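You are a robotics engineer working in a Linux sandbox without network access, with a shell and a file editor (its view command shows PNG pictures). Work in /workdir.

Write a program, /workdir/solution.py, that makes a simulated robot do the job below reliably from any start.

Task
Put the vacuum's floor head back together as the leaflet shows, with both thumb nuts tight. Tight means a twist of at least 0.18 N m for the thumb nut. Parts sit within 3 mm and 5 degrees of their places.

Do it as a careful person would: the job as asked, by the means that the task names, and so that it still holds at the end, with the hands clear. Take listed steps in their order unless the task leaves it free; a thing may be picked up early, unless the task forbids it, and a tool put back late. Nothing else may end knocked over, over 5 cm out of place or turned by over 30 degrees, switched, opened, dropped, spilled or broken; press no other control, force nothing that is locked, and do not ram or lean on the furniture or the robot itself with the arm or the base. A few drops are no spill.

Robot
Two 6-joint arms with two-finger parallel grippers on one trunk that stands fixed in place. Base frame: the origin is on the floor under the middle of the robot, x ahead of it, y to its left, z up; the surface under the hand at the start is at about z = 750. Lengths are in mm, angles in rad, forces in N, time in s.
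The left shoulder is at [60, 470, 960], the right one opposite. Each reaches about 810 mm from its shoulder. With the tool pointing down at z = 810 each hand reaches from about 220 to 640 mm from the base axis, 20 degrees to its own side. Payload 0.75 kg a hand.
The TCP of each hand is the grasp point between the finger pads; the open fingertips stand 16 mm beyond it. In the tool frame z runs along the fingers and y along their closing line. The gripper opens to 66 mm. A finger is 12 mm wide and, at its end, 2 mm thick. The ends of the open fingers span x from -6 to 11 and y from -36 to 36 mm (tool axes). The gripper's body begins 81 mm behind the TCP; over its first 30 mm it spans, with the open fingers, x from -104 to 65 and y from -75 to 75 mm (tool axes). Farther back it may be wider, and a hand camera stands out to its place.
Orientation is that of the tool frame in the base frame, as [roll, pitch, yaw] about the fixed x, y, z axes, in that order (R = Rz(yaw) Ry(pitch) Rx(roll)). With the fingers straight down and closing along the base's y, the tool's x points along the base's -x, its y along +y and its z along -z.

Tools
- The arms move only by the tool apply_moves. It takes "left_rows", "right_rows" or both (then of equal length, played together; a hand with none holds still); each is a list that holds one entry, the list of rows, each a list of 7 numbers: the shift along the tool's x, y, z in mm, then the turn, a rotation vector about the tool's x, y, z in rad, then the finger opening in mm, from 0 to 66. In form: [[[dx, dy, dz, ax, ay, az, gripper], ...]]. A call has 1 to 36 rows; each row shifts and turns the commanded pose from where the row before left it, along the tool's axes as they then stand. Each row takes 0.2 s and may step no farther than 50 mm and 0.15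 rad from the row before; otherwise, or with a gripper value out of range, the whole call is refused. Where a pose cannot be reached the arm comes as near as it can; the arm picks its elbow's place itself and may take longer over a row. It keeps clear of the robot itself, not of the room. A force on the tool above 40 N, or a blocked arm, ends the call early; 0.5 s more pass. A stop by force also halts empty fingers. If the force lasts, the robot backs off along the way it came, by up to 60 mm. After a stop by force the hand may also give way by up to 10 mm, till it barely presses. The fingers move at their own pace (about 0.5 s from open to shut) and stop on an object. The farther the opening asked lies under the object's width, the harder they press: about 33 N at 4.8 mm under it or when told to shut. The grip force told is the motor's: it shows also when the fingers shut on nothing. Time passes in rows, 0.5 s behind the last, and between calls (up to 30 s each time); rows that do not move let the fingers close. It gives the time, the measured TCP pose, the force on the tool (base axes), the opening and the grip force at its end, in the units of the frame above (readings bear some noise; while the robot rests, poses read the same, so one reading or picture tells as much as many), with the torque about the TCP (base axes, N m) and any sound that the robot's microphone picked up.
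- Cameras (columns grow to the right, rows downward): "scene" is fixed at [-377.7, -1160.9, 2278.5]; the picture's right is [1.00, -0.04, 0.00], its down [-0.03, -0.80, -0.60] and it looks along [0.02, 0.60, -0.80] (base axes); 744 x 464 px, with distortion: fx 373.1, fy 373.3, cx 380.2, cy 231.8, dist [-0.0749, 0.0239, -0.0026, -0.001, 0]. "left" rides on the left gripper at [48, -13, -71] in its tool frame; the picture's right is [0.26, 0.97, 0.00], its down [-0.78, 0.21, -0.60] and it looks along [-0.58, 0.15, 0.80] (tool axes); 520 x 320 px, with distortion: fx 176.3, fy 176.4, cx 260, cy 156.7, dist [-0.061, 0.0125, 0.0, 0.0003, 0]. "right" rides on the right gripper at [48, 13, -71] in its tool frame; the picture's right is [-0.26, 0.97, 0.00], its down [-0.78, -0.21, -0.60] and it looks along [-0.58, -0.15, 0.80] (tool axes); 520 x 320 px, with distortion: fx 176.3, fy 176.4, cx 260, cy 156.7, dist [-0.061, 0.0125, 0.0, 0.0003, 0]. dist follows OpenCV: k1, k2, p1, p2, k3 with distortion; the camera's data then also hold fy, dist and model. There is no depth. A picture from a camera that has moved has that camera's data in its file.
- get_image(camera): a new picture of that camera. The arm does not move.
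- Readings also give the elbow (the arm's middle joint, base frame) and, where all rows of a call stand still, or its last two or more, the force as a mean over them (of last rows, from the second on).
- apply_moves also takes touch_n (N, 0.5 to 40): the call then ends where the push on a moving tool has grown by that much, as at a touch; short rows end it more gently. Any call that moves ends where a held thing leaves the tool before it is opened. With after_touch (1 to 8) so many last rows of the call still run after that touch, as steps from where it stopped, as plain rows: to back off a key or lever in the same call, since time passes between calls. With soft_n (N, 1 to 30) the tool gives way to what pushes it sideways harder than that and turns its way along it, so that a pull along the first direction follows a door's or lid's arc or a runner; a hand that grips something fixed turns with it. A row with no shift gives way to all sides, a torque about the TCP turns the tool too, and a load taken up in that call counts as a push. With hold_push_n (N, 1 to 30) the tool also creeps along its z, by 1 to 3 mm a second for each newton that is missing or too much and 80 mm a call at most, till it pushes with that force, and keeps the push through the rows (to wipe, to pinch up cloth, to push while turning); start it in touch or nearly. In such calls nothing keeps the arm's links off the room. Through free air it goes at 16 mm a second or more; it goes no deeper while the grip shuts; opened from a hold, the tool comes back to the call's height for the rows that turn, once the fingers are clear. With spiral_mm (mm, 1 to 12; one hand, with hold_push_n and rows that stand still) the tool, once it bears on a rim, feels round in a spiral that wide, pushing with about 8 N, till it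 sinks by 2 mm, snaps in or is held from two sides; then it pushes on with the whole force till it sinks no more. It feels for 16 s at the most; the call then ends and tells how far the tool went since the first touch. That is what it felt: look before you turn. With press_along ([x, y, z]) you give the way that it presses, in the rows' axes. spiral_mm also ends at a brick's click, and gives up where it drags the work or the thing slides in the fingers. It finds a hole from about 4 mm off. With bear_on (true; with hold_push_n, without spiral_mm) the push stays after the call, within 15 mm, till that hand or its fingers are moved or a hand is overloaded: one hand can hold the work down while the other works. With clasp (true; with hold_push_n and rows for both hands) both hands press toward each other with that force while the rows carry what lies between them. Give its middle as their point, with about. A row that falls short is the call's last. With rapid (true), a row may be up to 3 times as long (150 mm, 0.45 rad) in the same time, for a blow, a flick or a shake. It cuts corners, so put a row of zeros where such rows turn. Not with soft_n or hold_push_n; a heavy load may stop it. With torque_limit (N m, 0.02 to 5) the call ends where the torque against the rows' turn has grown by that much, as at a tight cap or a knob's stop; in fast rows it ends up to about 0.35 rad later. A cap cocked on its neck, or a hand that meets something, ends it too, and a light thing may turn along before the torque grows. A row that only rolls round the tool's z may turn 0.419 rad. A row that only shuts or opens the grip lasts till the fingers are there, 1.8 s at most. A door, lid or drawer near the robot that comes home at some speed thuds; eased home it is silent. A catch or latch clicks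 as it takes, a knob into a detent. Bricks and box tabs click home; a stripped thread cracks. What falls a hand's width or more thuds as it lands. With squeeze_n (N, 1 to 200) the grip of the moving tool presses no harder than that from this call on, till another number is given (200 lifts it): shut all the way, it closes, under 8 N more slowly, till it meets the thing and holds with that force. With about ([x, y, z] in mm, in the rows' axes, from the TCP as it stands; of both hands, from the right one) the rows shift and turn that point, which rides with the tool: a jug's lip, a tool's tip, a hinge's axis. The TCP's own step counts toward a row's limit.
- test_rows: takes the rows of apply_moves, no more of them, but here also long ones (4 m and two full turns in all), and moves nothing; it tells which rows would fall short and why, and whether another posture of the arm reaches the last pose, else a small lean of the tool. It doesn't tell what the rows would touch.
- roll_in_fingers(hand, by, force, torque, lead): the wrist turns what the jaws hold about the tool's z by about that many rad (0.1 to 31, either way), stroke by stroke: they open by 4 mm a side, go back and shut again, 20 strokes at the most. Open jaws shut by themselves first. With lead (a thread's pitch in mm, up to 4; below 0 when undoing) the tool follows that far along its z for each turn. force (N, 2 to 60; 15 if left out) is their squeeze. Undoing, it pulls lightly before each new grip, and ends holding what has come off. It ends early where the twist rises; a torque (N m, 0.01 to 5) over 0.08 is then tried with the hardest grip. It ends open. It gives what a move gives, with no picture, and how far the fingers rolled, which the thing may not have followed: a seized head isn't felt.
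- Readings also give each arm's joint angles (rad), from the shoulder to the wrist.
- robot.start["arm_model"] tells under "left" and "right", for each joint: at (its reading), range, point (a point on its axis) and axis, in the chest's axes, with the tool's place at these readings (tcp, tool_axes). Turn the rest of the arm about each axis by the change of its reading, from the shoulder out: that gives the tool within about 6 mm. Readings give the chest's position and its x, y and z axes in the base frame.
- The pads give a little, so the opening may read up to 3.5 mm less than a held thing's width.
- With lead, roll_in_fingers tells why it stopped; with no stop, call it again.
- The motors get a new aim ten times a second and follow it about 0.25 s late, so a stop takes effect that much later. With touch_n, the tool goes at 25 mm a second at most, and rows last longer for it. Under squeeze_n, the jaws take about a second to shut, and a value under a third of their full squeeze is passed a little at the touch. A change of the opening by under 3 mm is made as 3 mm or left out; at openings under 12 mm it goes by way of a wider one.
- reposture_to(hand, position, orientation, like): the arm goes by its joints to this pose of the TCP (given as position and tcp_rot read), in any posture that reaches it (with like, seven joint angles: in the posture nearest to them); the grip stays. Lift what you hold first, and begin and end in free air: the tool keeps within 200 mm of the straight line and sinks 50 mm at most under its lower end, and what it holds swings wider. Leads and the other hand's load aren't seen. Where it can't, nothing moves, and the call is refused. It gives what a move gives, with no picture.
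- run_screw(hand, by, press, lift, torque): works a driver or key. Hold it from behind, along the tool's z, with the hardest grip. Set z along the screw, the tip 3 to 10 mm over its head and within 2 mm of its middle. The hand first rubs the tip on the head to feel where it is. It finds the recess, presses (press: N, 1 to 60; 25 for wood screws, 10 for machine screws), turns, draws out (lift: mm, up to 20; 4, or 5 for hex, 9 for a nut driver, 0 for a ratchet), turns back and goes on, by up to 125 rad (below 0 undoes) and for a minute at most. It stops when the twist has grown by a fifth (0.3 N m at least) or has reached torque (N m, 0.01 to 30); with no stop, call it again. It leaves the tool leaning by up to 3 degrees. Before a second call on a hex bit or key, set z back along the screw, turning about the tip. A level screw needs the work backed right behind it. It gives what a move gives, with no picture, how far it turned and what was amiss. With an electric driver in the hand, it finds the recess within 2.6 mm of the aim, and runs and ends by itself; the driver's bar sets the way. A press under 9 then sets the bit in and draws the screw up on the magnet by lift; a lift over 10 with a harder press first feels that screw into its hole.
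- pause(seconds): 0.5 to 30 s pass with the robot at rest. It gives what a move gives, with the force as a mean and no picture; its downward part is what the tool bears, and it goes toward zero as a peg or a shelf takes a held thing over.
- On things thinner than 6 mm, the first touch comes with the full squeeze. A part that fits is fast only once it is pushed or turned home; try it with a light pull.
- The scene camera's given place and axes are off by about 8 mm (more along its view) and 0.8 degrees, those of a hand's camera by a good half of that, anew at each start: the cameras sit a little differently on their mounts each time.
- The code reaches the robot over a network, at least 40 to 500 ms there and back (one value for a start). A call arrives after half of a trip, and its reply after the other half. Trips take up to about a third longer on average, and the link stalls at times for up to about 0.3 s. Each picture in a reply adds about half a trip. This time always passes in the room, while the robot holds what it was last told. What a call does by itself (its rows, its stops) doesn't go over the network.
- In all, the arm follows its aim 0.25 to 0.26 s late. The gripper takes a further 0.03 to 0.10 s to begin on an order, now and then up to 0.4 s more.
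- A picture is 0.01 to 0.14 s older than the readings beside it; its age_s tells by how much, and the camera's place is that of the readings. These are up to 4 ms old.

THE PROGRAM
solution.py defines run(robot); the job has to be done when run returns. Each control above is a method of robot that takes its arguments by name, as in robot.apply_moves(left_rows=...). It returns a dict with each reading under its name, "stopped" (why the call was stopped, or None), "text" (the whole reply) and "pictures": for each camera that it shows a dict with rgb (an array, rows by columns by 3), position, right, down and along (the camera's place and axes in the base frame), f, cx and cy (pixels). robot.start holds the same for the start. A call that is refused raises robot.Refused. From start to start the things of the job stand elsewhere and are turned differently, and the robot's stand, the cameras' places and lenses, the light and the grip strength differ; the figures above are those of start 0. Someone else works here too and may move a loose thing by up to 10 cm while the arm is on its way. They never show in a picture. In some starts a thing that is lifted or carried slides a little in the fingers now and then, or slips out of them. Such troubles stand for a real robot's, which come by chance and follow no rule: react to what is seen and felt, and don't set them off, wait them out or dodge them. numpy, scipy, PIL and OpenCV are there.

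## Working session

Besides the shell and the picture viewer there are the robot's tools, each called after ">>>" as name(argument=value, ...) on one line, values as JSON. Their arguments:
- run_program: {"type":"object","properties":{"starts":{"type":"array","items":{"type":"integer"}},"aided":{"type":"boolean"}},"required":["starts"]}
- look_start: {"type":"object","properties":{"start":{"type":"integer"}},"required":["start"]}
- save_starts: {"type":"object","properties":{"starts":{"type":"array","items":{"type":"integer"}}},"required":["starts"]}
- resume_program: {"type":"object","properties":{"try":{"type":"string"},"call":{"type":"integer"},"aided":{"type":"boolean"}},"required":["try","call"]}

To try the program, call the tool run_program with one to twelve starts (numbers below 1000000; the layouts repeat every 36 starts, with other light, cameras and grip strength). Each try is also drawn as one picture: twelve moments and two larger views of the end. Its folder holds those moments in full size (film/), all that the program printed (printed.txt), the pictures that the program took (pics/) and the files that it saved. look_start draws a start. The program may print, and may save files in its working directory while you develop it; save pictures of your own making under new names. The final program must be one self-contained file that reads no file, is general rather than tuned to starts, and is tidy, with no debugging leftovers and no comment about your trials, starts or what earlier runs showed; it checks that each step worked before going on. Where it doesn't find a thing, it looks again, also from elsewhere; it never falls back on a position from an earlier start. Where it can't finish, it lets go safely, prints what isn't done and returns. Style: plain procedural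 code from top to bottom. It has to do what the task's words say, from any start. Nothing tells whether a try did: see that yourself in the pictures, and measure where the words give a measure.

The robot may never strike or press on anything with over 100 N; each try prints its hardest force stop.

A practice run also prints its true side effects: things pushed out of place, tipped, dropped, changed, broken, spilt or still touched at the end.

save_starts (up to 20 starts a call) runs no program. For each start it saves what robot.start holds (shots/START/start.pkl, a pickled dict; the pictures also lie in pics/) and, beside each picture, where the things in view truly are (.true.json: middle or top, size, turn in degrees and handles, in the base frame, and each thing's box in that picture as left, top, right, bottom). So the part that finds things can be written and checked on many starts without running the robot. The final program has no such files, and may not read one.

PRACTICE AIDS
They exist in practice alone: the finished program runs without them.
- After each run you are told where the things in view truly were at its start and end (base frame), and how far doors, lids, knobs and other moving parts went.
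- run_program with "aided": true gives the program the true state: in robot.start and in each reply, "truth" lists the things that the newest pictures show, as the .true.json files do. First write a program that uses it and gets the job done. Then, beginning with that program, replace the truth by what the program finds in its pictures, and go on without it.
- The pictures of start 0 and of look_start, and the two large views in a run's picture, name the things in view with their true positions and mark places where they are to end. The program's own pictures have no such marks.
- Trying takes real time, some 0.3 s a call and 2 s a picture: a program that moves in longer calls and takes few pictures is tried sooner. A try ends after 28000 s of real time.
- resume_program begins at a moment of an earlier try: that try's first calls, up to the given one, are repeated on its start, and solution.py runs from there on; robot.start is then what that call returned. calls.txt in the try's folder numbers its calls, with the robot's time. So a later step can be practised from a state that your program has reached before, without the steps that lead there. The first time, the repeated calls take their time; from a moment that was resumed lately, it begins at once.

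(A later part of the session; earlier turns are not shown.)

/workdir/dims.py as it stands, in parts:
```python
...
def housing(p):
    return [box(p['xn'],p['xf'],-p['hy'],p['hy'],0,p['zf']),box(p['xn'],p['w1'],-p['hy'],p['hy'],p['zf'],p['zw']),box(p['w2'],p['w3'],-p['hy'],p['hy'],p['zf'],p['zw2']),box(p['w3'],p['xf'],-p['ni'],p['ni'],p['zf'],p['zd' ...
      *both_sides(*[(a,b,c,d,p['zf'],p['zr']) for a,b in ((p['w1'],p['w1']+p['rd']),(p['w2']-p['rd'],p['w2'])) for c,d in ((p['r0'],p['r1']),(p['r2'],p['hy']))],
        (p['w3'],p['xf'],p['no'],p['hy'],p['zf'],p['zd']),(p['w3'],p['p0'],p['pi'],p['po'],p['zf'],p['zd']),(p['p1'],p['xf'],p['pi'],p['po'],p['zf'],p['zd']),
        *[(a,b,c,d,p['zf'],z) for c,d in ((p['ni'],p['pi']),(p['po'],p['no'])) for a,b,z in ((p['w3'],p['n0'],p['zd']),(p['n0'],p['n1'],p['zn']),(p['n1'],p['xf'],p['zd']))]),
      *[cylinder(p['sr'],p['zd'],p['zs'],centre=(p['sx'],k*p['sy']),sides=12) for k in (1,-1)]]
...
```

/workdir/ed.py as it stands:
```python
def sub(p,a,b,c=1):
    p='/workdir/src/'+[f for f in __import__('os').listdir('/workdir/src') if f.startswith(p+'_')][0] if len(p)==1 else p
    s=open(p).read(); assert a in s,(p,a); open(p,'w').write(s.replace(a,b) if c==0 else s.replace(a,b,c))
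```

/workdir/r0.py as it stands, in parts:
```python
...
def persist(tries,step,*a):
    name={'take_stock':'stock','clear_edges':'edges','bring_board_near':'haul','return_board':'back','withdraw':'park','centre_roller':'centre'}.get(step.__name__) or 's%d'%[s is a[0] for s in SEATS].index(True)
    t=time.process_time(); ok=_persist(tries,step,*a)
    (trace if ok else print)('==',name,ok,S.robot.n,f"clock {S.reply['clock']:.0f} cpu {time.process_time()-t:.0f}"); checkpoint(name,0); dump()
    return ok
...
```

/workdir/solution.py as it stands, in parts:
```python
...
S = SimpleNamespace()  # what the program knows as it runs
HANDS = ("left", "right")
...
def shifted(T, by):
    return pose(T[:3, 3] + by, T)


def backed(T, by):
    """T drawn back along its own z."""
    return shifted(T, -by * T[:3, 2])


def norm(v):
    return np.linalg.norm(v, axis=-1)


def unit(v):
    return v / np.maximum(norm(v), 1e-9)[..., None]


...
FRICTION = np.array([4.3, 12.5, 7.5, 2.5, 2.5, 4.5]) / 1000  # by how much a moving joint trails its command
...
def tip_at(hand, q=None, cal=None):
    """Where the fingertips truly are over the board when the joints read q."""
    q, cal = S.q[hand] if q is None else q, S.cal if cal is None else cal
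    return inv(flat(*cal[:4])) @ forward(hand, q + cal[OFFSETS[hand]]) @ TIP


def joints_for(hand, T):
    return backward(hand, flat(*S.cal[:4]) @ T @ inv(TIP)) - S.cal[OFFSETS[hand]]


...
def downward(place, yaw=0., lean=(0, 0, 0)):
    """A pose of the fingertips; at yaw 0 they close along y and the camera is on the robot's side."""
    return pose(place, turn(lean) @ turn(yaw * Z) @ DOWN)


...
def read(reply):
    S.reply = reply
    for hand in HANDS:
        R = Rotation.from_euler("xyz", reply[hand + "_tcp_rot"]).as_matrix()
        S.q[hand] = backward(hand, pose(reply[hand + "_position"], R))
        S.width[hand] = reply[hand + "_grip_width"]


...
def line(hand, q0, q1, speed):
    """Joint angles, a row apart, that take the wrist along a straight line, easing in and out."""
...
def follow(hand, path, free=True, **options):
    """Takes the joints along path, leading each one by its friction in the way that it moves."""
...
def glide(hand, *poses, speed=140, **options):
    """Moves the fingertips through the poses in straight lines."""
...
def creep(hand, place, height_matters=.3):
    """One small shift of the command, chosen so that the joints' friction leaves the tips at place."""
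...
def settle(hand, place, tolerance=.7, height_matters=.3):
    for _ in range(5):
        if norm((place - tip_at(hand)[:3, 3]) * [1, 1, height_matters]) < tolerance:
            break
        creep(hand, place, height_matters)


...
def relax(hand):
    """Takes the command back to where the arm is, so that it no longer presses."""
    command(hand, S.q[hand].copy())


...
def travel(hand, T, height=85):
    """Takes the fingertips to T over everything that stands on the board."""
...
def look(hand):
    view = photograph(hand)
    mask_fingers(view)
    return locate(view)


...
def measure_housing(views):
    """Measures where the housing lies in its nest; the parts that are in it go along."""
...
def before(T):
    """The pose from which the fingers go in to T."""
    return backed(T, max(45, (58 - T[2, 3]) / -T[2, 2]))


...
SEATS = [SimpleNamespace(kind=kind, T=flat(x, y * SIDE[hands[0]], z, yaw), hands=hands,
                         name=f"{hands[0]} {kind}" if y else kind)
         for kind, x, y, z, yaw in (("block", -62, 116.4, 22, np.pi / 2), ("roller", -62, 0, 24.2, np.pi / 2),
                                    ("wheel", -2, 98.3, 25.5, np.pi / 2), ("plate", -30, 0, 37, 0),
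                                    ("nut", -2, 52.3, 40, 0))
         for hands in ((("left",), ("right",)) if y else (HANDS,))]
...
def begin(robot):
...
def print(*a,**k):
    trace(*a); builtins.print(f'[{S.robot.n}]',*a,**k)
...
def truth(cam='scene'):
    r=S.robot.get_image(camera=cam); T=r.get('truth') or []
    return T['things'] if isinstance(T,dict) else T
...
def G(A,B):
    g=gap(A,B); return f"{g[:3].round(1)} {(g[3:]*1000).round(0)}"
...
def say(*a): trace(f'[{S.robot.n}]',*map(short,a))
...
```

```bash
cd /workdir && cat src/j_run.py; cat src/b_move.py
```

```text
# ---------------------------------------------------------------- the whole job

# The seats in the housing's frame, in the leaflet's order, and the hands that may fill them.
SEATS = [SimpleNamespace(kind=kind, T=flat(x, y * SIDE[hands[0]], z, yaw), hands=hands,
                         name=f"{hands[0]} {kind}" if y else kind)
         for kind, x, y, z, yaw in (("block", -62, 116.4, 22, np.pi / 2), ("roller", -62, 0, 24.2, np.pi / 2),
                                    ("wheel", -2, 98.3, 25.5, np.pi / 2), ("plate", -30, 0, 37, 0),
                                    ("nut", -2, 52.3, 40, 0))
         for hands in ((("left",), ("right",)) if y else (HANDS,))]
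INSERT = {"block": insert_block, "roller": insert_roller, "wheel": insert_wheel,
          "plate": insert_plate, "nut": insert_nut}
# How far off in x, y, z and tilt a seated part may be measured. A wheel that is in its pocket at all lies right,
# and so does a plate that lies flat, though it may have drawn the housing along in its nest.
PLAY = {"block": (2.5, 2.5, 2.5, .08), "roller": (2.5, 1.4, 2.5, .05), "wheel": (7, 5, 10, .15),
        "plate": (7, 5, 2, .035), "nut": (4, 4, 8.5, .2)}


def misfit(part, seat):
    """How far off its seat a part was last measured, in x, y, z and tilt."""
    T = inv(S.housing.T) @ upright(part)
    return np.r_[T[:3, 3] - seat.T[:3, 3], norm(T[:3, 2] - Z)]


def inspect(part):
    """Measures a part from two sides; looks for it if it is not there."""
    place = part.T[:3, 3]
    views = views_about(place, 170, 2)
    if norm(place[:2] - [-30, 0]) < 150:
        measure_housing(views)
    if not refit(part, views, [2, 3 if part.kind == "roller" else 2, 2, .04, .04, .04]):
        forget(part)
        seek(part.kind, place)


def recover():
    """After a mishap: puts down what is still held, gets the hand clear and finds out how things stand."""
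    hand, held = S.out, S.held
    if held is not None and S.width[hand] < 4:
        S.held = None
        forget(held)
    relax(hand)
    if S.held is None:
        let_go(hand)
    elif S.mishaps > 9:  # as a last resort it is set down right where it is
        for _ in range(2):
            send(hand, [[*-5 * tip_at(hand)[2, :3], 0, 0, 0]] * 36, touch_n=10)
        let_go(hand)
    else:
        glide(hand, raised(hand, shifted(tip_at(hand), 25 * Z), 75), speed=40)
        put_down(hand, held, S.width[hand] + 12, hand)
    if S.astray:
        find_board(hand)
    if any(part is S.part for part in S.parts):
        inspect(S.part)
    elif S.part is not None and S.part.kind in missing():
        seek(S.part.kind, S.part.T[:3, 3])
    S.part = None


def persist(tries, step, *arguments):
    """Does a step, and after each mishap does it again; True if it was done."""
    for _ in range(tries):
        try:
            if S.upset:
                recover()
                S.upset = False
            step(*arguments)
            S.mishaps = 0
            return True
        except (Trouble, S.robot.Refused, ValueError) as trouble:
            print(f"Mishap: {trouble}.")
            S.upset, S.mishaps = True, S.mishaps + 1
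    return False


def take_stock():
    for hand in HANDS:
        measure_mount(hand)
        find_board(hand)
    S.home = S.cal[[0, 1, 3]]
    find_parts(survey(OVERVIEW, 290))
    while missing():
        seek(missing()[0])


def clear_edges():
    """Moves in those parts that lie on or over the board's edge, and would fall off as it slides."""
    for part in S.parts:
        margin = 12 if part.kind in ("wheel", "roller") else 4
        if np.any(np.abs(part.T[:2, 3]) > np.array([190, 440]) - margin) and grasps(part):
            S.part = part
            grasp = take(part, None)
            put_down(grasp.hand, part, grasp.opening, grasp.taker)
            inspect(part)
    S.part = None


def bring_board_near():
    """Slides the board into both arms' reach, and sees where that has left the parts that roll."""
    goal = np.array([max(420, S.home[0] - 155), 0])
    for _ in range(4):
        if S.cal[0] > goal[0] + 20 or abs(S.cal[1]) > 20:
            haul_board(goal)
    find_parts(survey(OVERVIEW, 290))


def next_part(seat):
    """The loose part for a seat: one that is in it or nearly, else the one farthest to the seat's side."""
    if not any(part.kind == seat.kind and not part.done for part in S.parts):
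        seek(seat.kind)
    return min((part for part in S.parts if part.kind == seat.kind and not part.done),
               key=lambda part: (norm(part.T[:3, 3] - seat.T[:3, 3]) > 40, -part.T[1, 3] * seat.T[1, 3]))


def move(part, seat):
    """Takes a part to its seat if one grip will do, else to a place from which one will."""
    rehearsed = rehearse(part, seat) if part.kind == "plate" else None
    grasp = take(part, seat)
    found = grasp.direct and seating(grasp.hand, part.kind, part.grip, seat)
    if not found:
        return put_down(grasp.hand, part, grasp.opening, seat.hands[0])
    S.cal, S.cov = rehearsed or (S.cal, S.cov)
    INSERT[part.kind](grasp.hand, part, found[1])
    if part.kind != "nut":
        part.T = S.housing.T @ found[1]


def install(seat):
    """Works on a seat until its part is seen to be in it; a nut is then tightened."""
    for _ in range(6):
        part = S.part = next_part(seat)
        off = misfit(part, seat)
        fits = np.abs(off) < PLAY[part.kind]
        say("seat", part.kind, off)
        if fits.all():
            if part.kind == "nut":
                tighten(seat.hands[0], part)
            part.T, part.place, part.done, S.part = S.housing.T @ seat.T, seat.T, True, None
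            return
        if part.kind == "roller" and fits[[0, 2, 3]].all():
            shift_roller(-off[1])
        else:
            move(part, seat)
        inspect(part)
    raise Trouble(f"the {seat.kind} does not get into its seat")


def rehearse(part, seat):
    """Calibrates the empty hand where it will bring the plate, which will hide the mat from the camera."""
    grasp = plan(part, seat)
    if grasp.direct:
        T = S.housing.T @ seat.T @ inv(grip_of(part, grasp.T))
        S.grip[grasp.hand] = 66
        for height in (60, 25):
            travel(grasp.hand, shifted(T, height * Z))
            measure_housing([look(grasp.hand)])
    return S.cal.copy(), S.cov.copy()


def centre_roller():
    """Sees through the plate's windows that the roller still lies midway between the nuts, or slides it there."""
    roller, *nuts = [part for kind in ("roller", "nut") for part in S.parts if part.kind == kind]
    for _ in range(5):
        views = views_about(np.array([-40, 0, 37]), 170, 3)
        measure_housing(views)
        if not (measure_tufts(roller, views) and all(refit(nut, views, [1, 1, 1, .01, .01, 0]) for nut in nuts)):
            raise Trouble("the roller and the nuts are not seen")
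        off = carry(inv(S.housing.T), [part.T[:3, 3] for part in (roller, *nuts)])[:, 1] @ [1, -.5, -.5]
        say("centre", off)
        if abs(off) < 1.7:
            return
        shift_roller(-off)
    raise Trouble("the roller does not get into the middle")


def withdraw():
    for hand in HANDS:
        park(hand)


def begin(robot):
    S.robot, S.out, S.held, S.part, S.home = robot, "right", None, None, None
    S.upset, S.astray, S.mishaps = False, False, 0
    S.housing, S.parts = SimpleNamespace(kind="housing", T=flat(-2, 0), place=np.eye(4), done=True), []
    S.q, S.width, S.grip = {}, {}, {hand: 66 for hand in HANDS}
    read(robot.start)
    S.aim, S.looked = dict(S.q), dict(S.q)
    S.mount = {hand: inv(forward(hand, S.q[hand]) @ TIP) @ camera_of(robot.start["pictures"][hand]) for hand in HANDS}
    S.cal = np.r_[520, 0, 759, np.zeros(25)]
    S.cov = np.diag(np.r_[80, 80, 2, .05, np.tile([.025] * 6 + [4] * 3 + [.006] * 3, 2)] ** 2)


def run(robot):
    begin(robot)
    ready, undone = persist(2, take_stock), []
    if ready:
        persist(5, clear_edges)
        ready = persist(4, bring_board_near)
    for seat in SEATS:
        ready = ready and persist(8, install, seat)
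        if not ready:
            undone.append(f"fitting the {seat.name}")
    S.part = None
    if ready and not persist(3, centre_roller):
        undone.append("centring the roller")
    if S.home is not None and not persist(4, return_board):
        undone.append("putting the board back")
    S.astray = False
    if not persist(3, withdraw):
        undone.append("taking the hands clear")
    print(f"Not done: {', '.join(undone)}." if undone else "The floor head is together and both nuts are tight.")
# ---------------------------------------------------------------- moving

def read(reply):
    S.reply = reply
    for hand in HANDS:
        R = Rotation.from_euler("xyz", reply[hand + "_tcp_rot"]).as_matrix()
        S.q[hand] = backward(hand, pose(reply[hand + "_position"], R))
        S.width[hand] = reply[hand + "_grip_width"]


def send(hand, steps, **options):
    """Plays steps in the tool's axes, a row each; gives why they were cut short, or None."""
    rows = [[*map(float, step), float(S.grip[hand])] for step in steps]
    for first in range(0, len(rows), 36):
        reply = S.robot.apply_moves(**{hand + "_rows": [rows[first:first + 36]]}, **options)
        read(reply)
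        if reply["stopped"] or "out of reach" in reply["text"]:
            S.aim[hand] = S.q[hand].copy()
            return reply["stopped"] or "out of reach"
    return None


def play(hand, aims, rest=2, **options):
    """Commands the joint angles in aims, a row each."""
    poses = [forward(hand, q) for q in [S.aim[hand], *aims]]
    steps = [inv(A) @ B for A, B in zip(poses, poses[1:])] + [np.eye(4)] * rest
    stopped = send(hand, [np.r_[T[:3, 3], turn_of(T)] for T in steps], **options)
    if stopped:
        raise Trouble(f"the {hand} arm was stopped: {stopped}")
    if S.held and hand == S.out and S.width[hand] < 4:
        raise Trouble(f"the {S.held.kind} has slipped out of the fingers")
    S.aim[hand] = aims[-1] if len(aims) else S.aim[hand]


def roll(hand, angle, step=.4, **options):
    """Turns the last joint alone to that angle; gives why it was cut short, or None."""
    by = angle - S.q[hand][5]
    count = int(abs(by) / step) + 1
    stopped = send(hand, [[0, 0, 0, 0, 0, by / count]] * count + [[0] * 6] * 2, **options)
    if not stopped:
        lead = np.r_[(S.aim[hand] - S.q[hand])[:5], by]
        S.aim[hand] = S.q[hand] + np.clip(lead, -FRICTION, FRICTION)
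    return stopped


def line(hand, q0, q1, speed):
    """Joint angles, a row apart, that take the wrist along a straight line, easing in and out."""
    A, B = forward(hand, q0), forward(hand, q1)
    wrists = [T[:3, 3] - WRIST * T[:3, 2] for T in (A, B)]
    length = max(norm(B[:3, 3] - A[:3, 3]), norm(wrists[1] - wrists[0]))
    count = int(max(length / (speed * .2), np.abs(q1 - q0).sum() / .4, norm(gap(A, B)[3:]) / .08,
                    abs(q1[5] - q0[5]) / .07)) + 1
    path = []
    for t in np.arange(1, count + 1) / count:
        t -= .4 * np.sin(2 * np.pi * t) / (2 * np.pi)
        axis = unit(A[:3, 2] + t * (B[:3, 2] - A[:3, 2]))
        across = unit(np.cross(axis, A[:3, 0] if abs(axis @ A[:3, 0]) < .9 else A[:3, 1]))
        R = np.c_[across, np.cross(axis, across), axis]
        q = backward(hand, pose(wrists[0] + t * (wrists[1] - wrists[0]) + WRIST * axis, R))
        path.append(np.r_[q[:5], q0[5] + t * (q1[5] - q0[5])])
    return path


def follow(hand, path, free=True, **options):
    """Takes the joints along path, leading each one by its friction in the way that it moves."""
    lead, at, aims = S.aim[hand] - S.q[hand], S.q[hand], []
    for q in path:
        moves = np.abs(q - at) > .0008
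        lead, at = np.where(moves, FRICTION * np.sign(q - at), lead), np.where(moves, q, at)
        aims.append(at + lead)
    play(hand, aims, **options)
    if free:
        S.aim[hand] = S.q[hand] + lead


def glide(hand, *poses, speed=140, **options):
    """Moves the fingertips through the poses in straight lines."""
    if not in_range(hand, joints_for(hand, poses[-1])):
        raise Trouble(f"the {hand} arm cannot reach far enough")
    path = [S.q[hand]]
    for T in poses:
        path += line(hand, path[-1], joints_for(hand, T), speed)
    follow(hand, path[1:], **options)


def slopes(hand, q):
    """How the fingertips shift and turn with each joint."""
    return np.array([gap(tip_at(hand, q), tip_at(hand, q + 1e-4 * e)) / 1e-4 for e in np.eye(6)])


def creep(hand, place, height_matters=.3):
    """One small shift of the command, chosen so that the joints' friction leaves the tips at place."""
    q, now, lead = S.q[hand], tip_at(hand), S.aim[hand] - S.q[hand]
    J = slopes(hand, q)
    wanted, best = place - now[:3, 3], place - now[:3, 3]
    for spacing in (1, .2):
        shifts = best + spacing * np.mgrid[-8:9, -8:9, -8:9].reshape(3, -1).T
        pull = lead + shifts @ np.linalg.inv(J)[:3]
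        motion = (pull - np.clip(pull, -FRICTION, FRICTION)) @ J
        best = shifts[np.argmin((((motion[:, :3] - wanted) * [1, 1, height_matters]) ** 2).sum(1)
                                + (25 * norm(motion[:, 3:])) ** 2 + .004 * norm(shifts - wanted) ** 2)]
    start, shift = forward(hand, S.aim[hand]), turn(S.cal[3] * Z) @ best
    count = int(norm(shift) / 3) + 2
    play(hand, [backward(hand, shifted(start, shift * (i + 1) / count)) for i in range(count)], rest=1)
    moved = S.q[hand] - q
    S.aim[hand] = S.q[hand] + np.where(np.abs(moved) > .003, FRICTION * np.sign(moved),
                                       np.clip(S.aim[hand] - S.q[hand], -FRICTION, FRICTION))


def settle(hand, place, tolerance=.7, height_matters=.3):
    for _ in range(5):
        if norm((place - tip_at(hand)[:3, 3]) * [1, 1, height_matters]) < tolerance:
            break
        creep(hand, place, height_matters)


def command(hand, aim, step=.012, rest=2):
    """Shifts the command evenly to the joint angles aim, wherever the arm itself gets."""
    count = int(np.abs(aim - S.aim[hand]).max() / step) + 1
    play(hand, list(np.linspace(S.aim[hand], aim, count + 1)[1:]), rest)


def relax(hand):
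    """Takes the command back to where the arm is, so that it no longer presses."""
    command(hand, S.q[hand].copy())


def jaws(hand, width, **options):
    S.grip[hand] = width
    play(hand, [], rest=4, **options)
    return S.width[hand]


def raised(hand, T, height):
    """T lifted to at least that height, and shifted toward the shoulder or from it as far as the reach needs."""
    T = shifted(T, Z * max(0, height - T[2, 3]))
    inward = np.cross(outward(hand, T[:3, 3]), Z)
    poses = (shifted(T, by * inward) for by in sorted(range(-40, 121, 4), key=abs))
    return next((near for near in poses if reaches(hand, near)), T)


def travel(hand, T, height=85):
    """Takes the fingertips to T over everything that stands on the board."""
    if S.out != hand:
        park(OTHER[hand])
        S.out = hand
    now = tip_at(hand)
    if norm(gap(now, T)[:2]) > 25 or norm(gap(now, T)[3:]) > .3:
        start = [raised(hand, now, height)] if now[2, 3] < height - 5 else []
        glide(hand, *start, raised(hand, T, height) if T[2, 3] < height else T)
        if T[2, 3] >= height:
            return
    glide(hand, T, speed=80)


def park(hand):
    """Takes a hand out of the other's way, over its own end of the board."""
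    now = tip_at(hand)
    T = inv(flat(*S.cal[:4])) @ downward((330, 400 * SIDE[hand], 960))
    if norm(gap(now, T)[:3]) > 40:
        glide(hand, raised(hand, now, 110), T)
```

```bash
cd /workdir && cat r3.py; cat r0.py; cat r1.py; cat src/hook.py; cat mkr; ls runs/063_start175 | head -40; cat chk.py | head -50
```

```text
# experiment: jolts by the jaws, and dragging the roller
_centre=centre_roller
def offset():
    roller, *nuts = [part for kind in ("roller", "nut") for part in S.parts if part.kind == kind]
    views = views_about(np.array([-40, 0, 37]), 170, 2); measure_housing(views)
    measure_tufts(roller, views); [refit(nut, views, [1, 1, 1, .01, .01, 0]) for nut in nuts]
    return carry(inv(S.housing.T), [part.T[:3, 3] for part in (roller, *nuts)])[:, 1] @ [1, -.5, -.5], np.mean([n.T[1,3] for n in nuts])
def centre_roller():
    hand='right'; nut=min((p for p in S.parts if p.kind=='nut'),key=lambda p:p.T[1,3]); o,h=offset()
    for method in ('snap','soft'):
        out=[]
        for aside in (3,-3,3,-3):
            S.grip[hand]=37; T=downward(nut.T[:3,3]+[-3.5,aside,-1.5]); travel(hand,backed(T,14)); look(hand); settle(hand,T[:3,3]+12*Z,1); settle(hand,T[:3,3],1.2,.8)
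            if method=='soft': jaws(hand,0,squeeze_n=5)
            jaws(hand,0,squeeze_n=200); jaws(hand,37); glide(hand,before(tip_at(hand)),speed=50)
            o2,h2=offset(); out.append(f'housing {h2-h:.1f} roller {o2-o:.1f}'); o,h=o2,h2
        print(method,' | '.join(out))
    out=[]
    for goal in (3,0,-2,0,3):
        shift_roller(goal-o); o2,h=offset(); out.append(f'asked {goal-o:.1f} got {o2-o:.1f}'); o=o2
    print('drag',' | '.join(out))
    _centre()
_persist,_run=persist,run
def persist(tries,step,*a):
    name={'take_stock':'stock','clear_edges':'edges','bring_board_near':'haul','return_board':'back','withdraw':'park','centre_roller':'centre'}.get(step.__name__) or 's%d'%[s is a[0] for s in SEATS].index(True)
    t=time.process_time(); ok=_persist(tries,step,*a)
    (trace if ok else print)('==',name,ok,S.robot.n,f"clock {S.reply['clock']:.0f} cpu {time.process_time()-t:.0f}"); checkpoint(name,0); dump()
    return ok
def run(robot):
    try: _run(Spy(robot))
    except Exception: traceback.print_exc(file=__import__('sys').stdout)
    save_state(); dump()
def run(robot):
    restore(robot,'053_start97','s5'); S.__dict__.setdefault('astray',False); 
    main('s5','s6')
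# ---- dev only
import pickle, time, traceback, os
np.set_printoptions(precision=2, suppress=True, linewidth=220)
LOG=[]
import builtins
TRACE=[]
def trace(*a): TRACE.append(' '.join(map(str,a)))
def print(*a,**k):
    trace(*a); builtins.print(f'[{S.robot.n}]',*a,**k)
class Spy:
    def __init__(s,r): s.r=r; s.start=r.start; s.Refused=r.Refused; s.n=0; LOG.append(('start',{},r.start))
    def __getattr__(s,name):
        def f(**kw):
            out=getattr(s.r,name)(**kw); s.n+=1; LOG.append((name,kw,{**out,'pictures':{c:{**p,'rgb':None} for c,p in out.get('pictures',{}).items()}}))
            if name!='get_image':
                ex=' | '.join(l for l in out['text'].split('\n') if not l.startswith(('left_','right_','chest','clock','stops so far','head pan')) and 'joints allow' not in l)
                if ex: trace(f'   [{s.n}] {name}:',ex[:VERB])
            return out
        return f
VERB=260; STORE=False
KEEP={}
def dump():
    open('trace.txt','w').write('\n'.join(TRACE)+'\n')
    pickle.dump(LOG,open('log.pkl','wb')); pickle.dump(KEEP,open('keep.pkl','wb'))
def truth(cam='scene'):
    r=S.robot.get_image(camera=cam); T=r.get('truth') or []
    return T['things'] if isinstance(T,dict) else T
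KIND={'bearing block':'block','small wheel':'wheel','brush roller':'roller','sole plate':'plate','thumb nut':'nut','floor head housing':'housing'}
def true_parts(L=None):
    L=L or truth()
    b=[t for t in L if 'board' in t['name']][0]; B=flat(*b['centre'][:2],759,np.radians(b['yaw']+90)); P=[]
    for t in L:
        k=KIND.get(t['name'])
        if k and k!='housing': P.append(SimpleNamespace(kind=k,T=inv(B)@flat(*t['centre'],np.radians(t['yaw']+(90 if k=='plate' else 0))),tilt=t['tilt']))
    return P
def tell(kind=None):
    print('  TRUE',' | '.join(f"{p.kind} {p.T[:3,3].round(1)} {np.degrees(heading(p.T[:3,0])):.0f} t{p.tilt}" for p in true_parts() if kind in (None,p.kind)))
def store(v,parts=(),tag=''):
    if STORE: KEEP.setdefault('views',[]).append({**{k:x for k,x in v.__dict__.items() if k in('hand','q','K','dist','width','located','cam','tip')},'rgb':v.rgb,'free':v.free,'parts':[SimpleNamespace(kind=p.kind,T=p.T.copy()) for p in parts],'tag':tag})
def G(A,B):
    g=gap(A,B); return f"{g[:3].round(1)} {(g[3:]*1000).round(0)}"
def save_state():
    KEEP['S']={k:v for k,v in S.__dict__.items() if k not in('robot','reply','views')}; KEEP['cal']=S.cal; KEEP['mount']=S.mount
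def short(x):
    if isinstance(x,(float,np.floating)): return f'{x:.2f}' if abs(x)<3 else f'{x:.1f}'
    if isinstance(x,(list,tuple)): return '('+' '.join(map(short,x))+')'
    return str(x)
def say(*a): trace(f'[{S.robot.n}]',*map(short,a))
def note(tag,part,T,share,count,views):
    if LOUD: say('  ',tag,part.kind,G(part.T,T),f'{share:.2f} {count}')
    for v in views: store(v,[SimpleNamespace(kind=part.kind,T=T)],f'{S.robot.n} {tag} {part.kind} {share:.2f}')
LOUD=True
def checkpoint(name,loud=1):
    pickle.dump({'n':S.robot.n,'S':{k:v for k,v in S.__dict__.items() if k not in('robot','reply','views')}},open(f'cp_{name}.pkl','wb'))
def restore(robot,run,name):
    import glob
    c=pickle.load(open(glob.glob(f'/workdir/runs/{run}*/cp_{name}.pkl')[0],'rb')); S.__dict__.update(c['S']); S.robot=Spy(robot); S.robot.n=c['n']; S.reply=robot.start
def spy(view,lost,miss,count,share,information,odd):
    if GRID or odd>40 or count<7: say("     grid",int(lost),miss[:3].round(1),(miss[3:]*1000).round(),f"{count:.0f} {share:.2f} odd {odd:.0f}")
GRID=False
#!/bin/bash
# mkr RUN FIRST [LAST] : build a resume program; prints the call number
cd /workdir; cat > r1.py <<F
def run(robot):
    restore(robot,'$1','$2'); S.__dict__.setdefault('astray',False); $4
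    main('$2','$3')
F
./mk x8.py r1.py; python -c "
import pickle,glob;print(glob.glob('runs/$1*')[0],pickle.load(open(glob.glob('runs/$1*/cp_$2.pkl')[0],'rb'))['n'])"
calls.txt
cp_back.pkl
cp_centre.pkl
cp_edges.pkl
cp_haul.pkl
cp_park.pkl
cp_s0.pkl
cp_s1.pkl
cp_s2.pkl
cp_s3.pkl
cp_s4.pkl
cp_s5.pkl
cp_s6.pkl
cp_s7.pkl
cp_stock.pkl
film
film.png
keep.pkl
log.pkl
pics
printed.txt
solution.py
trace.txt
import numpy as np
D={
160:"428 -66 781 93;413 166 781 94;420 50 783 93;486 -44 785 -86;474 152 785 94;451 53 796 -86;483 2 798 0;477 106 798 0",
162:"413 -167 781 91;408 65 781 91;410 -50 783 -89;472 -148 785 91;469 48 785 90;442 -50 796 -89;472 -102 798 0;470 2 798 0",
163:"415 -166 781 -91;420 66 781 89;417 -51 783 -91;475 -149 785 -91;480 47 785 88;449 -50 796 -91;477 -104 798 0;479 0 798 0",
164:"468 -166 781 -90;469 66 781 90;468 -52 783 90;528 -147 785 -90;529 48 785 90;501 -49 796 -90;529 -102 798 0;529 2 798 0",
165:"469 -168 781 91;464 64 781 -89;465 -52 783 91;529 -150 785 -89;524 47 785 91;498 -52 796 -89;528 -103 798 0;525 1 798 0",
166:"414 -164 781 89;417 68 781 89;416 -47 783 89;474 -147 785 89;477 49 785 -90;448 -49 796 -91;475 -101 798 0;476 3 798 0",
167:"470 -164 781 -88;462 68 781 92;466 -48 783 -88;529 -143 785 92;522 53 785 92;498 -46 796 -88;528 -98 798 0;524 6 798 0",
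170:"462 -114 781 -91;466 118 781 -91;464 0 783 -91;522 -96 785 -91;525 100 785 88;495 1 796 -91;523 -51 798 0;524 53 798 0",
171:"415 -115 781 -91;420 117 781 -91;418 1 783 -91;475 -98 785 -91;480 98 785 89;448 1 796 -91;476 -52 798 0;478 52 798 0",
172:"474 -116 781 91;470 116 781 -89;472 2 783 91;533 -96 785 -89;530 99 785 -89;504 0 796 -89;533 -51 798 0;531 53 798 0",
173:"409 -163 781 89;415 69 781 89;412 -46 783 -91;470 -146 785 87;475 50 785 89;444 -46 796 -91;472 -100 798 0;474 4 798 0",
174:"512 -164 781 -92;520 67 781 -92;516 -50 783 -92;573 -149 785 -93;580 47 785 87;548 -49 796 -92;575 -102 798 0;578 2 798 0"}
N=np.array([(-60,-116),(-60,116),(-60,0),(0,-98),(0,98),(-28,0),(0,-52),(0,52)],float)
for s,t in D.items():
    A=np.array([r.split() for r in t.split(';')],float); k=[0,1,6,7]
    a,b=N[k]-N[k].mean(0),A[k,:2]-A[k,:2].mean(0); th=np.arctan2((a[:,0]*b[:,1]-a[:,1]*b[:,0]).sum(),(a*b).sum())
    R=np.array([[np.cos(th),-np.sin(th)],[np.sin(th),np.cos(th)]]); e=(A[:,:2]-A[k,:2].mean(0))@R+N[k].mean(0)-N
    print(s,'off mm',np.linalg.norm(e,axis=1).round(1),'worst yaw',np.abs((A[:6,3]-np.degrees(th))%180-90).max().round(1))
```

```bash
cd /workdir && cat src/a_geom.py; sed -n '/^def shift_roller/,/^def insert_wheel/p' old/v10/src/h_hand.py
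```

```text
"""Puts the vacuum's floor head together: bearing blocks, brush roller, wheels, sole plate, thumb nuts.

All places are in the board's frame: its origin is the middle of the mat, x points away from the
robot, z up. The hand cameras find themselves from the mat's printed grid, which also calibrates
the arms. Parts are found by colour and measured by fitting their edges. Lengths are in mm.
"""
from types import SimpleNamespace

import cv2
import numpy as np
import scipy.fft
from scipy.ndimage import binary_fill_holes
from scipy.optimize import least_squares
from scipy.spatial import ConvexHull
from scipy.spatial.transform import Rotation

S = SimpleNamespace()  # what the program knows as it runs
HANDS = ("left", "right")
SIDE = {"left": 1, "right": -1}
OTHER = {"left": "right", "right": "left"}
X, Y, Z = np.eye(3)


class Trouble(Exception):
    """A step cannot be finished."""


# ---------------------------------------------------------------- poses (4 x 4 matrices)

def turn(vector):
    return cv2.Rodrigues(np.array(vector, float))[0]


def turn_of(R):
    return Rotation.from_matrix(R[:3, :3]).as_rotvec()


def pose(place=(0, 0, 0), R=np.eye(3)):
    T = np.eye(4)
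    T[:3, :3], T[:3, 3] = R[:3, :3], place
    return T


def flat(x, y, z=0, yaw=0):
    return pose((x, y, z), turn(yaw * Z))


def inv(T):
    return pose(-T[:3, :3].T @ T[:3, 3], T[:3, :3].T)


def carry(T, points):
    return np.asarray(points, float) @ T[:3, :3].T + T[:3, 3]


def nudge(T, step):
    """T shifted by step[:3] and turned about its own origin by step[3:], in the outer axes."""
    return pose(T[:3, 3] + step[:3], turn(step[3:]) @ T[:3, :3])


def gap(A, B):
    """The step that nudges A onto B."""
    return np.r_[B[:3, 3] - A[:3, 3], turn_of(B[:3, :3] @ A[:3, :3].T)]


def shifted(T, by):
    return pose(T[:3, 3] + by, T)


def backed(T, by):
    """T drawn back along its own z."""
    return shifted(T, -by * T[:3, 2])


def norm(v):
    return np.linalg.norm(v, axis=-1)


def unit(v):
    return v / np.maximum(norm(v), 1e-9)[..., None]


def ramp(values, zero, one):
    return np.clip((values - zero) / (one - zero), 0, 1)


def wrap(angle, period=2 * np.pi):
    return (angle + period / 2) % period - period / 2


def heading(v):
    return np.arctan2(v[1], v[0])


# ---------------------------------------------------------------- the arms

SHOULDER = {hand: np.array([60., 470 * SIDE[hand], 960]) for hand in HANDS}
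UPPER_ARM, FOREARM, WRIST = np.array([59.55, 0, 300]), 300., 199.75
TIP = pose((3.5, 0, 16))  # the middle between the fingertips, in the tool's frame
DOWN = np.diag([-1., 1, -1])
LOWEST = np.array([-2.6, -1.6, .36, -1.9, .25, -3.0])
HIGHEST = np.array([2.6, 1.17, 2.9, 1.9, 2.15, 3.0])
FRICTION = np.array([4.3, 12.5, 7.5, 2.5, 2.5, 4.5]) / 1000  # by how much a moving joint trails its command
STIFFNESS = np.array([73, 265, 230, 50, 100, 20]) * 1000  # N mm for each rad


def forward(hand, q):
    """The TCP's pose in the base frame at the joint angles q."""
    waist = turn(q[0] * Z)
    forearm = waist @ turn((q[1] + q[2] - np.pi / 2) * Y)
    wrist = SHOULDER[hand] + waist @ turn(q[1] * Y) @ UPPER_ARM + FOREARM * forearm[:, 0]
    R = forearm @ turn(q[3] * X) @ turn(q[4] * Y) @ turn(q[5] * X) @ turn(np.pi / 2 * Y)
    return pose(wrist + WRIST * R[:, 2], R)


def backward(hand, T):
    """The joint angles for a pose of the TCP in the base frame; a stretched arm beyond its reach."""
    d = T[:3, 3] - WRIST * T[:3, 2] - SHOULDER[hand]
    upper, crank = norm(UPPER_ARM), np.arctan2(UPPER_ARM[0], UPPER_ARM[2])
    span = min(max(norm(d), 10), upper + FOREARM - 1e-3)
    waist = heading(d)
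    shoulder = (np.arctan2(norm(d[:2]), d[2]) - crank
                - np.arccos((upper ** 2 + span ** 2 - FOREARM ** 2) / (2 * upper * span)))
    elbow = np.pi + crank - np.arccos((upper ** 2 + FOREARM ** 2 - span ** 2) / (2 * upper * FOREARM))
    M = (turn(waist * Z) @ turn((shoulder + elbow - np.pi / 2) * Y)).T @ T[:3, :3] @ turn(-np.pi / 2 * Y)
    return np.array([waist, shoulder, elbow, np.arctan2(M[1, 0], -M[2, 0]),
                     np.arccos(np.clip(M[0, 0], -1, 1)), np.arctan2(M[0, 1], M[0, 2])])


# S.cal holds the board's x, y, z and yaw in the base frame, then for each hand the errors of its
# six joint readings and of its camera's mount. S.cov is the covariance of all these.
OFFSETS = {"left": slice(4, 10), "right": slice(16, 22)}
MOUNT = {"left": slice(10, 16), "right": slice(22, 28)}


def tip_at(hand, q=None, cal=None):
    """Where the fingertips truly are over the board when the joints read q."""
    q, cal = S.q[hand] if q is None else q, S.cal if cal is None else cal
    return inv(flat(*cal[:4])) @ forward(hand, q + cal[OFFSETS[hand]]) @ TIP


def joints_for(hand, T):
    return backward(hand, flat(*S.cal[:4]) @ T @ inv(TIP)) - S.cal[OFFSETS[hand]]


def in_range(hand, q):
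    both = np.array([q, q + S.cal[OFFSETS[hand]]])
    return np.all(both > LOWEST) and np.all(both < HIGHEST)


def clear_of_robot(hand, q):
    """Whether the gripper, taken as two balls, keeps off the robot's stand and the foot of its own arm."""
    balls = carry(forward(hand, q), [(-58, 0, -131), (-4, 0, -68)])
    stand, foot = norm(np.maximum(balls[:, ::2] - [163, 818], 0)), norm(balls - [82, 470 * SIDE[hand], 852]) - 81
    return np.all(np.minimum(stand, foot) > [86, 83])


def reaches(hand, *poses):
    angles = [joints_for(hand, T) for T in poses]
    return all(in_range(hand, q) for q in angles) and all(clear_of_robot(hand, q) for q in angles)


def strain(hand, T):
    """How awkward a pose is for the arm: 0 at ease, more with a stretched elbow or a wound-up wrist."""
    q = joints_for(hand, T)
    return 8 * max(0, .8 - q[2]) + .1 * abs(q[5]) + 4 * max(0, abs(q[5]) - 2.5) + 4 * max(0, .5 - q[4])


def mount(hand, cal=None):
    """The camera's pose in the frame of the fingertips."""
    return nudge(S.mount[hand], (S.cal if cal is None else cal)[MOUNT[hand]])


def downward(place, yaw=0., lean=(0, 0, 0)):
    """A pose of the fingertips; at yaw 0 they close along y and the camera is on the robot's side."""
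    return pose(place, turn(lean) @ turn(yaw * Z) @ DOWN)


def outward(hand, place):
    """The axis about which the tool leans so that its tips reach farther toward place."""
    return np.cross(unit((place - carry(inv(flat(*S.cal[:4])), SHOULDER[hand])) * [1, 1, 0]), Z)


def shift_roller(by):
    """Pinches the roller as it lies in its bearings, and slides it along them; nothing else would centre it."""
    place = (-62, 0, 27.5)
    T = min((S.housing.T @ downward(place, yaw) for yaw in (np.pi / 2, -np.pi / 2)), key=lambda T: strain("left", T))
    S.grip["left"] = 66
    travel("left", before(T))
    measure_housing([look("left")])
    close_on("left", pose(carry(S.housing.T, place), T), 33.5, 30)
    start = tip_at("left")
    settle("left", start[:3, 3] + by * Y, .5, .2)
    say("shifted", by, G(start, tip_at("left")), start[:3, 3], S.width["left"])
    jaws("left", 34)
    glide("left", before(tip_at("left")), speed=50)


def insert_wheel(hand, part, place):
```

```bash
cd /workdir && cat t45.py; cat > r4.py <<'E'
# experiment: variants of dragging the roller
CMD={h:np.zeros(6) for h in HANDS}
_play=play
def play(hand,aims,rest=2,**o):
    if len(aims): CMD[hand]=CMD[hand]+aims[-1]-S.aim[hand]
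    _play(hand,aims,rest,**o)
def true_off():
    L=truth(); r=[t for t in L if t['name']=='brush roller'][0]; h=[t for t in L if t['name']=='floor head housing'][0]
    b=[np.array(t['centre']) for t in L if t['name']=='bearing block']; u=unit(b[0]-b[1]); u*=np.sign(u[1])
    return (np.array(r['centre'])-(b[0]+b[1])/2)@u
def approach():
    hand, place = S.out, (-62, 0, 40)
    S.grip[hand] = 66
    travel(hand, before(S.housing.T @ downward(place)))
    measure_housing([look(hand)])
    S.grip[hand], T = 0, S.housing.T @ downward(place)
    glide(hand, backed(T, 10), speed=30)
    settle(hand, backed(T, 4)[:3, 3], 1, .7)
    return hand,T
def drag_a(by):
    hand,T=approach(); base=S.aim[hand]-CMD[hand]; pre=tip_at(hand)
    creep(hand, backed(T, -3)[:3, 3], 1)
    start = tip_at(hand)
    settle(hand, start[:3, 3] + by * Y, .5, .2); a=tip_at(hand)
    S.aim[hand]=base+CMD[hand]; relax(hand); b=tip_at(hand)
    creep(hand, backed(tip_at(hand), 6)[:3, 3],1)
    say('A',by,G(pre,start),G(start,a),G(a,b),G(b,tip_at(hand)))
    glide(hand, before(tip_at(hand)), speed=50)
def drag_b(by):
    hand,T=approach(); pre=tip_at(hand); low=shifted(pre,(T[2,3]-3-pre[2,3])*Z)
    glide(hand, low, speed=10, free=False); a=tip_at(hand)
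    q=[joints_for(hand,P) for P in (low,shifted(low,by*Y),shifted(low,by*Y+9*Z))]
    S.q[hand]=q[0]; follow(hand,line(hand,q[0],q[1],8),free=False); b=tip_at(hand)
    S.q[hand]=q[1]; follow(hand,line(hand,q[1],q[2],15))
    say('B',by,G(pre,a),G(a,b),G(b,tip_at(hand)))
    glide(hand, before(tip_at(hand)), speed=50)
def drag_c(by):
    hand,T=approach(); base=S.aim[hand]-CMD[hand]; pre=tip_at(hand)
    creep(hand, backed(T, -2)[:3, 3], 1)
    start = tip_at(hand)
    settle(hand, start[:3, 3] + by * Y-Z, .5, .2); a=tip_at(hand)
    S.aim[hand]=base+CMD[hand]
    glide(hand, backed(tip_at(hand), 8), speed=50)
    say('C',by,G(pre,start),G(start,a),G(a,tip_at(hand)))
    glide(hand, before(tip_at(hand)), speed=50)
def _main(robot):
    begin(robot); persist(2,take_stock); persist(5,clear_edges); persist(4,bring_board_near)
    for seat in SEATS[:3]: persist(8,install,seat)
    o=true_off(); print('first',round(o,1),S.out)
    for f in (drag_a,drag_b,drag_c):
        out=[]
        for goal in (3,0,-2,0,2,-1.5):
            f(goal-o); o2=true_off(); out.append(f'{goal-o:.1f}>{o2-o:.1f}'); o=o2
        print(f.__name__,' | '.join(out))
_run=_main
E
./mk r0.py r4.py; python -c "import ast;ast.parse(open('solution.py').read())"
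```

```text
import pickle,glob,sys,numpy as np,re
for d in sorted(glob.glob(f'runs/{sys.argv[1]}*')):
    L=pickle.load(open(d+'/log.pkl','rb')); tr=open(d+'/trace.txt').read()
    st=[(int(m[2]),m[1]) for m in re.finditer(r'== (\w+) \w+ (\d+)',tr)]
    print(d); print('  ',[l for l in tr.split('\n') if 'seat roller' in l or 'shifted' in l][1:])
    out={}
    for n,(name,kw,r) in enumerate(L):
        if name!='get_image' or not r.get('truth'): continue
        T=r['truth']; T=T['things'] if isinstance(T,dict) else T
        ro=[t for t in T if 'roller' in t['name']]; bl=[t for t in T if 'block' in t['name'] and t['centre'][2]>780]
        if not ro or not bl or abs(ro[0]['centre'][2]-783)>2: continue
        c=np.array(ro[0]['centre'][:2]); e=[(116-np.linalg.norm(np.array(b['centre'][:2])-c))*np.sign(b['centre'][1]-c[1]) for b in bl]
        s=next((k for m,k in st if n<=m),'end'); out.setdefault(s,[]).append((n,np.mean(e)))
    for s,v in out.items():
        print('    ',s,' '.join(f'{n}:{e:.1f}' for n,e in v) if s in('s2','s5') else f'{np.mean([e for n,e in v]):.2f} ({len(v)})')
```

>>> run_program(starts=[175,179,171,148], aided=true)

```text
start 175: the program ran to its end; ended at 828 s after 457 calls; force stops 0; side effects: none; picture: runs/064_start175/film.png
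truly, at the start (base frame, mm): bearing block middle [317.0, -1.0, 777.0], turned 38.0 degrees; small wheel middle [309.0, -110.0, 779.0], turned -30.0 degrees; bearing block middle [590.0, 215.0, 777.0], turned -92.0 degrees; small wheel middle [630.0, -266.0, 779.0], turned -88.0 degrees; brush roller middle [503.0, 245.0, 775.0], turned -4.0 degrees; sole plate middle [530.0, -245.0, 774.0], turned -90.0 degrees; thumb nut middle [299.0, -259.0, 765.0], turned 74.0 degrees; thumb nut middle [345.0, -320.0, 765.0], turned 32.0 degrees; floor head housing middle [483.0, 50.0, 781.0], turned -90.0 degrees; vacuum repair board middle [485.0, 50.0, 764.0], turned -90.0 degrees
truly, at the end (base frame, mm): bearing block middle [363.0, -110.0, 781.0], turned -90.0 degrees; bearing block middle [361.0, 122.0, 781.0], turned 90.0 degrees; small wheel middle [577.0, -305.0, 779.0], turned -87.0 degrees; brush roller middle [362.0, 5.0, 783.0], turned -90.0 degrees; sole plate middle [475.0, -286.0, 774.0], turned -89.0 degrees; thumb nut middle [361.0, -352.0, 765.0], turned 75.0 degrees; thumb nut middle [291.0, -364.0, 765.0], turned 33.0 degrees; floor head housing middle [422.0, 7.0, 781.0], turned -90.0 degrees; vacuum repair board middle [425.0, 7.0, 764.0], turned -89.0 degrees; floor head leaflet middle [800.0, -17.0, 883.0], turned -92.0 degrees
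[243] first -1.5 left
[314] drag_a 4.5>2.5 | -1.0>-1.0 | -2.0>-1.0 | 1.0>3.0 | -0.0>-1.0 | -2.5>-1.0
[379] drag_b 3.0>2.0 | -2.0>-1.0 | -3.0>-3.0 | 2.0>2.0 | 2.0>0.0 | -1.5>0.0
[457] drag_c 3.0>3.0 | -3.0>-2.5 | -2.5>-2.5 | 2.0>2.0 | 2.0>2.0 | -3.5>-3.0

start 179: the program ran to its end; ended at 870 s after 477 calls; force stops 0; side effects: none; picture: runs/064_start179/film.png
truly, at the start (base frame, mm): bearing block middle [321.0, 33.0, 777.0], turned 1.0 degrees; small wheel middle [306.0, -425.0, 779.0], turned -86.0 degrees; bearing block middle [337.0, 281.0, 777.0], turned 29.0 degrees; small wheel middle [617.0, -166.0, 779.0], turned -165.0 degrees; brush roller middle [578.0, 224.0, 775.0], turned -86.0 degrees; sole plate middle [530.0, -345.0, 774.0], turned -90.0 degrees; thumb nut middle [289.0, -259.0, 761.0], turned 107.0 degrees; thumb nut middle [621.0, -285.0, 765.0], turned 136.0 degrees; floor head housing middle [484.0, -50.0, 781.0], turned -90.0 degrees; vacuum repair board middle [485.0, -50.0, 764.0], turned -90.0 degrees
truly, at the end (base frame, mm): bearing block middle [371.0, -127.0, 781.0], turned -90.0 degrees; small wheel middle [294.0, -393.0, 779.0], turned -91.0 degrees; bearing block middle [371.0, 105.0, 781.0], turned 90.0 degrees; small wheel middle [567.0, -129.0, 779.0], turned -165.0 degrees; brush roller middle [370.0, -13.0, 783.0], turned -90.0 degrees; sole plate middle [480.0, -307.0, 774.0], turned -90.0 degrees; thumb nut middle [288.0, -132.0, 765.0], turned 24.0 degrees; thumb nut middle [571.0, -247.0, 765.0], turned 136.0 degrees; floor head housing middle [431.0, -11.0, 781.0], turned -90.0 degrees; vacuum repair board middle [434.0, -10.0, 764.0], turned -90.0 degrees
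[240] first -0.5 left
[332] drag_a 3.5>3.5 | -3.0>0.0 | -5.0>-4.0 | 1.0>-0.0 | 3.0>2.0 | -2.5>-3.0
[390] drag_b 5.0>4.0 | -2.0>-2.0 | -2.0>-2.0 | 2.0>0.0 | 4.0>2.0 | -1.5>0.0
[477] drag_c 3.0>2.0 | -2.0>-3.0 | -1.0>-0.0 | 1.0>1.0 | 2.0>1.0 | -2.5>-3.0

start 171: the program ran to its end; ended at 707 s after 444 calls; force stops 0; side effects: none; picture: runs/064_start171/film.png
truly, at the start (base frame, mm): bearing block middle [300.0, 134.0, 777.0], turned 63.0 degrees; small wheel middle [336.0, 40.0, 779.0], turned 72.0 degrees; bearing block middle [351.0, 137.0, 777.0], turned -162.0 degrees; small wheel middle [350.0, -318.0, 779.0], turned -44.0 degrees; brush roller middle [414.0, 299.0, 775.0], turned 24.0 degrees; sole plate middle [530.0, -295.0, 774.0], turned -90.0 degrees; thumb nut middle [340.0, -377.0, 765.0], turned -57.0 degrees; thumb nut middle [354.0, -165.0, 765.0], turned 179.0 degrees; floor head housing middle [484.0, 0.0, 781.0], turned -90.0 degrees; vacuum repair board middle [485.0, 0.0, 764.0], turned -90.0 degrees
truly, at the end (base frame, mm): bearing block middle [370.0, -118.0, 781.0], turned -91.0 degrees; small wheel middle [290.0, 40.0, 779.0], turned 72.0 degrees; bearing block middle [374.0, 114.0, 781.0], turned -91.0 degrees; small wheel middle [297.0, -316.0, 779.0], turned -45.0 degrees; brush roller middle [372.0, -4.0, 783.0], turned -91.0 degrees; sole plate middle [477.0, -297.0, 774.0], turned -91.0 degrees; thumb nut middle [286.0, -376.0, 765.0], turned -58.0 degrees; thumb nut middle [303.0, -164.0, 765.0], turned 178.0 degrees; floor head housing middle [432.0, -2.0, 781.0], turned -91.0 degrees; vacuum repair board middle [435.0, -1.0, 764.0], turned -91.0 degrees; floor head leaflet middle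 [794.0, -88.0, 883.0], turned -93.0 degrees
[214] first 0.0 left
[302] drag_a 3.0>1.0 | -1.0>-1.0 | -2.0>-3.0 | 3.0>2.5 | 2.5>1.5 | -2.5>-3.0
[358] drag_b 5.0>3.0 | -1.0>-2.0 | -1.0>-2.0 | 3.0>0.0 | 5.0>0.0 | 1.5>2.0
[444] drag_c 4.0>3.0 | -2.0>-3.0 | -1.0>-3.0 | 4.0>3.0 | 3.0>4.0 | -4.5>-5.0

start 148: the program ran to its end; ended at 845 s after 465 calls; force stops 0; side effects: none; picture: runs/064_start148/film.png
truly, at the start (base frame, mm): bearing block middle [346.0, 14.0, 777.0], turned 178.0 degrees; small wheel middle [369.0, -382.0, 779.0], turned 124.0 degrees; bearing block middle [313.0, 188.0, 777.0], turned 29.0 degrees; small wheel middle [347.0, -99.0, 779.0], turned 139.0 degrees; brush roller middle [435.0, 286.0, 775.0], turned -47.0 degrees; sole plate middle [530.0, -245.0, 774.0], turned -90.0 degrees; thumb nut middle [432.0, -207.0, 765.0], turned -180.0 degrees; thumb nut middle [379.0, -309.0, 765.0], turned -61.0 degrees; floor head housing middle [484.0, 50.0, 781.0], turned -90.0 degrees; vacuum repair board middle [485.0, 50.0, 764.0], turned -90.0 degrees
truly, at the end (base frame, mm): bearing block middle [355.0, -114.0, 781.0], turned 91.0 degrees; small wheel middle [339.0, -385.0, 779.0], turned 72.0 degrees; bearing block middle [352.0, 118.0, 781.0], turned 91.0 degrees; small wheel middle [285.0, -144.0, 779.0], turned 139.0 degrees; brush roller middle [353.0, 0.0, 783.0], turned -89.0 degrees; sole plate middle [470.0, -288.0, 774.0], turned -89.0 degrees; thumb nut middle [371.0, -252.0, 765.0], turned -179.0 degrees; thumb nut middle [320.0, -355.0, 765.0], turned -60.0 degrees; floor head housing middle [414.0, 3.0, 781.0], turned -89.0 degrees; vacuum repair board middle [418.0, 4.0, 764.0], turned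 -89.0 degrees; floor head leaflet middle [792.0, -37.0, 883.0], turned -92.0 degrees
[59] Mishap: the wheel is not where it was.
[214] first 0.5 left
[317] drag_a 2.5>4.5 | -5.0>-4.0 | -3.0>-3.0 | 2.0>0.0 | 4.0>2.0 | -1.5>2.0
[378] drag_b 1.0>-1.0 | -1.0>1.0 | -4.0>-4.0 | 2.0>0.0 | 4.0>1.0 | -0.5>-2.0
[465] drag_c 6.0>5.0 | -2.0>-2.0 | -2.0>-2.5 | 2.5>1.5 | 3.0>3.0 | -3.5>-4.0
```

```bash
cd /workdir && python - <<'E'
from ed import sub
sub('b','''    moved = S.q[hand] - q
    S.aim[hand] = S.q[hand] + np.where(np.abs(moved) > .003, FRICTION * np.sign(moved),
                                       np.clip(S.aim[hand] - S.q[hand], -FRICTION, FRICTION))
''','''    moved, lag = S.q[hand] - q, S.aim[hand] - S.q[hand]
    lead = np.where(np.abs(moved) > .003, FRICTION * np.sign(moved), np.clip(lag, -FRICTION, FRICTION))
    S.aim[hand] = S.q[hand] + lead
    return lag - lead
''')
sub('b','''    """One small shift of the command, chosen so that the joints' friction leaves the tips at place."""''',
'''    """One small shift of the command, chosen so that the joints' friction leaves the tips at place.

    Gives by how much more than their friction the joints have stayed behind, as they do where the hand presses."""''')
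sub('b','''def settle(hand, place, tolerance=.7, height_matters=.3):
    for _ in range(5):
        if norm((place - tip_at(hand)[:3, 3]) * [1, 1, height_matters]) < tolerance:
            break
        creep(hand, place, height_matters)
''','''def settle(hand, place, tolerance=.7, height_matters=.3):
    lag = np.zeros(6)
    for _ in range(5):
        if norm((place - tip_at(hand)[:3, 3]) * [1, 1, height_matters]) < tolerance:
            break
        lag += creep(hand, place, height_matters)
    return lag
''')
sub('h','''    creep(hand, backed(T, -3)[:3, 3], 1)
    start = tip_at(hand)
    say("pressed", start[:3, 3] - T[:3, 3], np.round(S.reply[hand + "_ft_force"]))
    settle(hand, start[:3, 3] + by * Y, .5, .2)
    say("shifted", by, G(start, tip_at(hand)), np.round(S.reply[hand + "_ft_force"]))
    creep(hand, backed(tip_at(hand), 6)[:3, 3])
    say("lifted", G(start, tip_at(hand)))
    glide(hand, before(tip_at(hand)), speed=50)
''','''    press = creep(hand, backed(T, -2)[:3, 3], 1)
    press += settle(hand, tip_at(hand)[:3, 3] + by * Y - Z, .5, .2)
    S.aim[hand] = S.aim[hand] + press
    say("shifted", by)
    glide(hand, backed(tip_at(hand), 8), speed=50)
    glide(hand, before(tip_at(hand)), speed=50)
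''')
E
mkdir -p old/v11 && cp -r src old/v11/ && python mkfinal.py solution.py && cp solution.py old/v11/final_065.py && wc solution.py && grep -n "say(\|note(\|spy(\|truth\|pickle\|open(" solution.py
```

```text
1955 lines
 1954 12592 90683 solution.py
```

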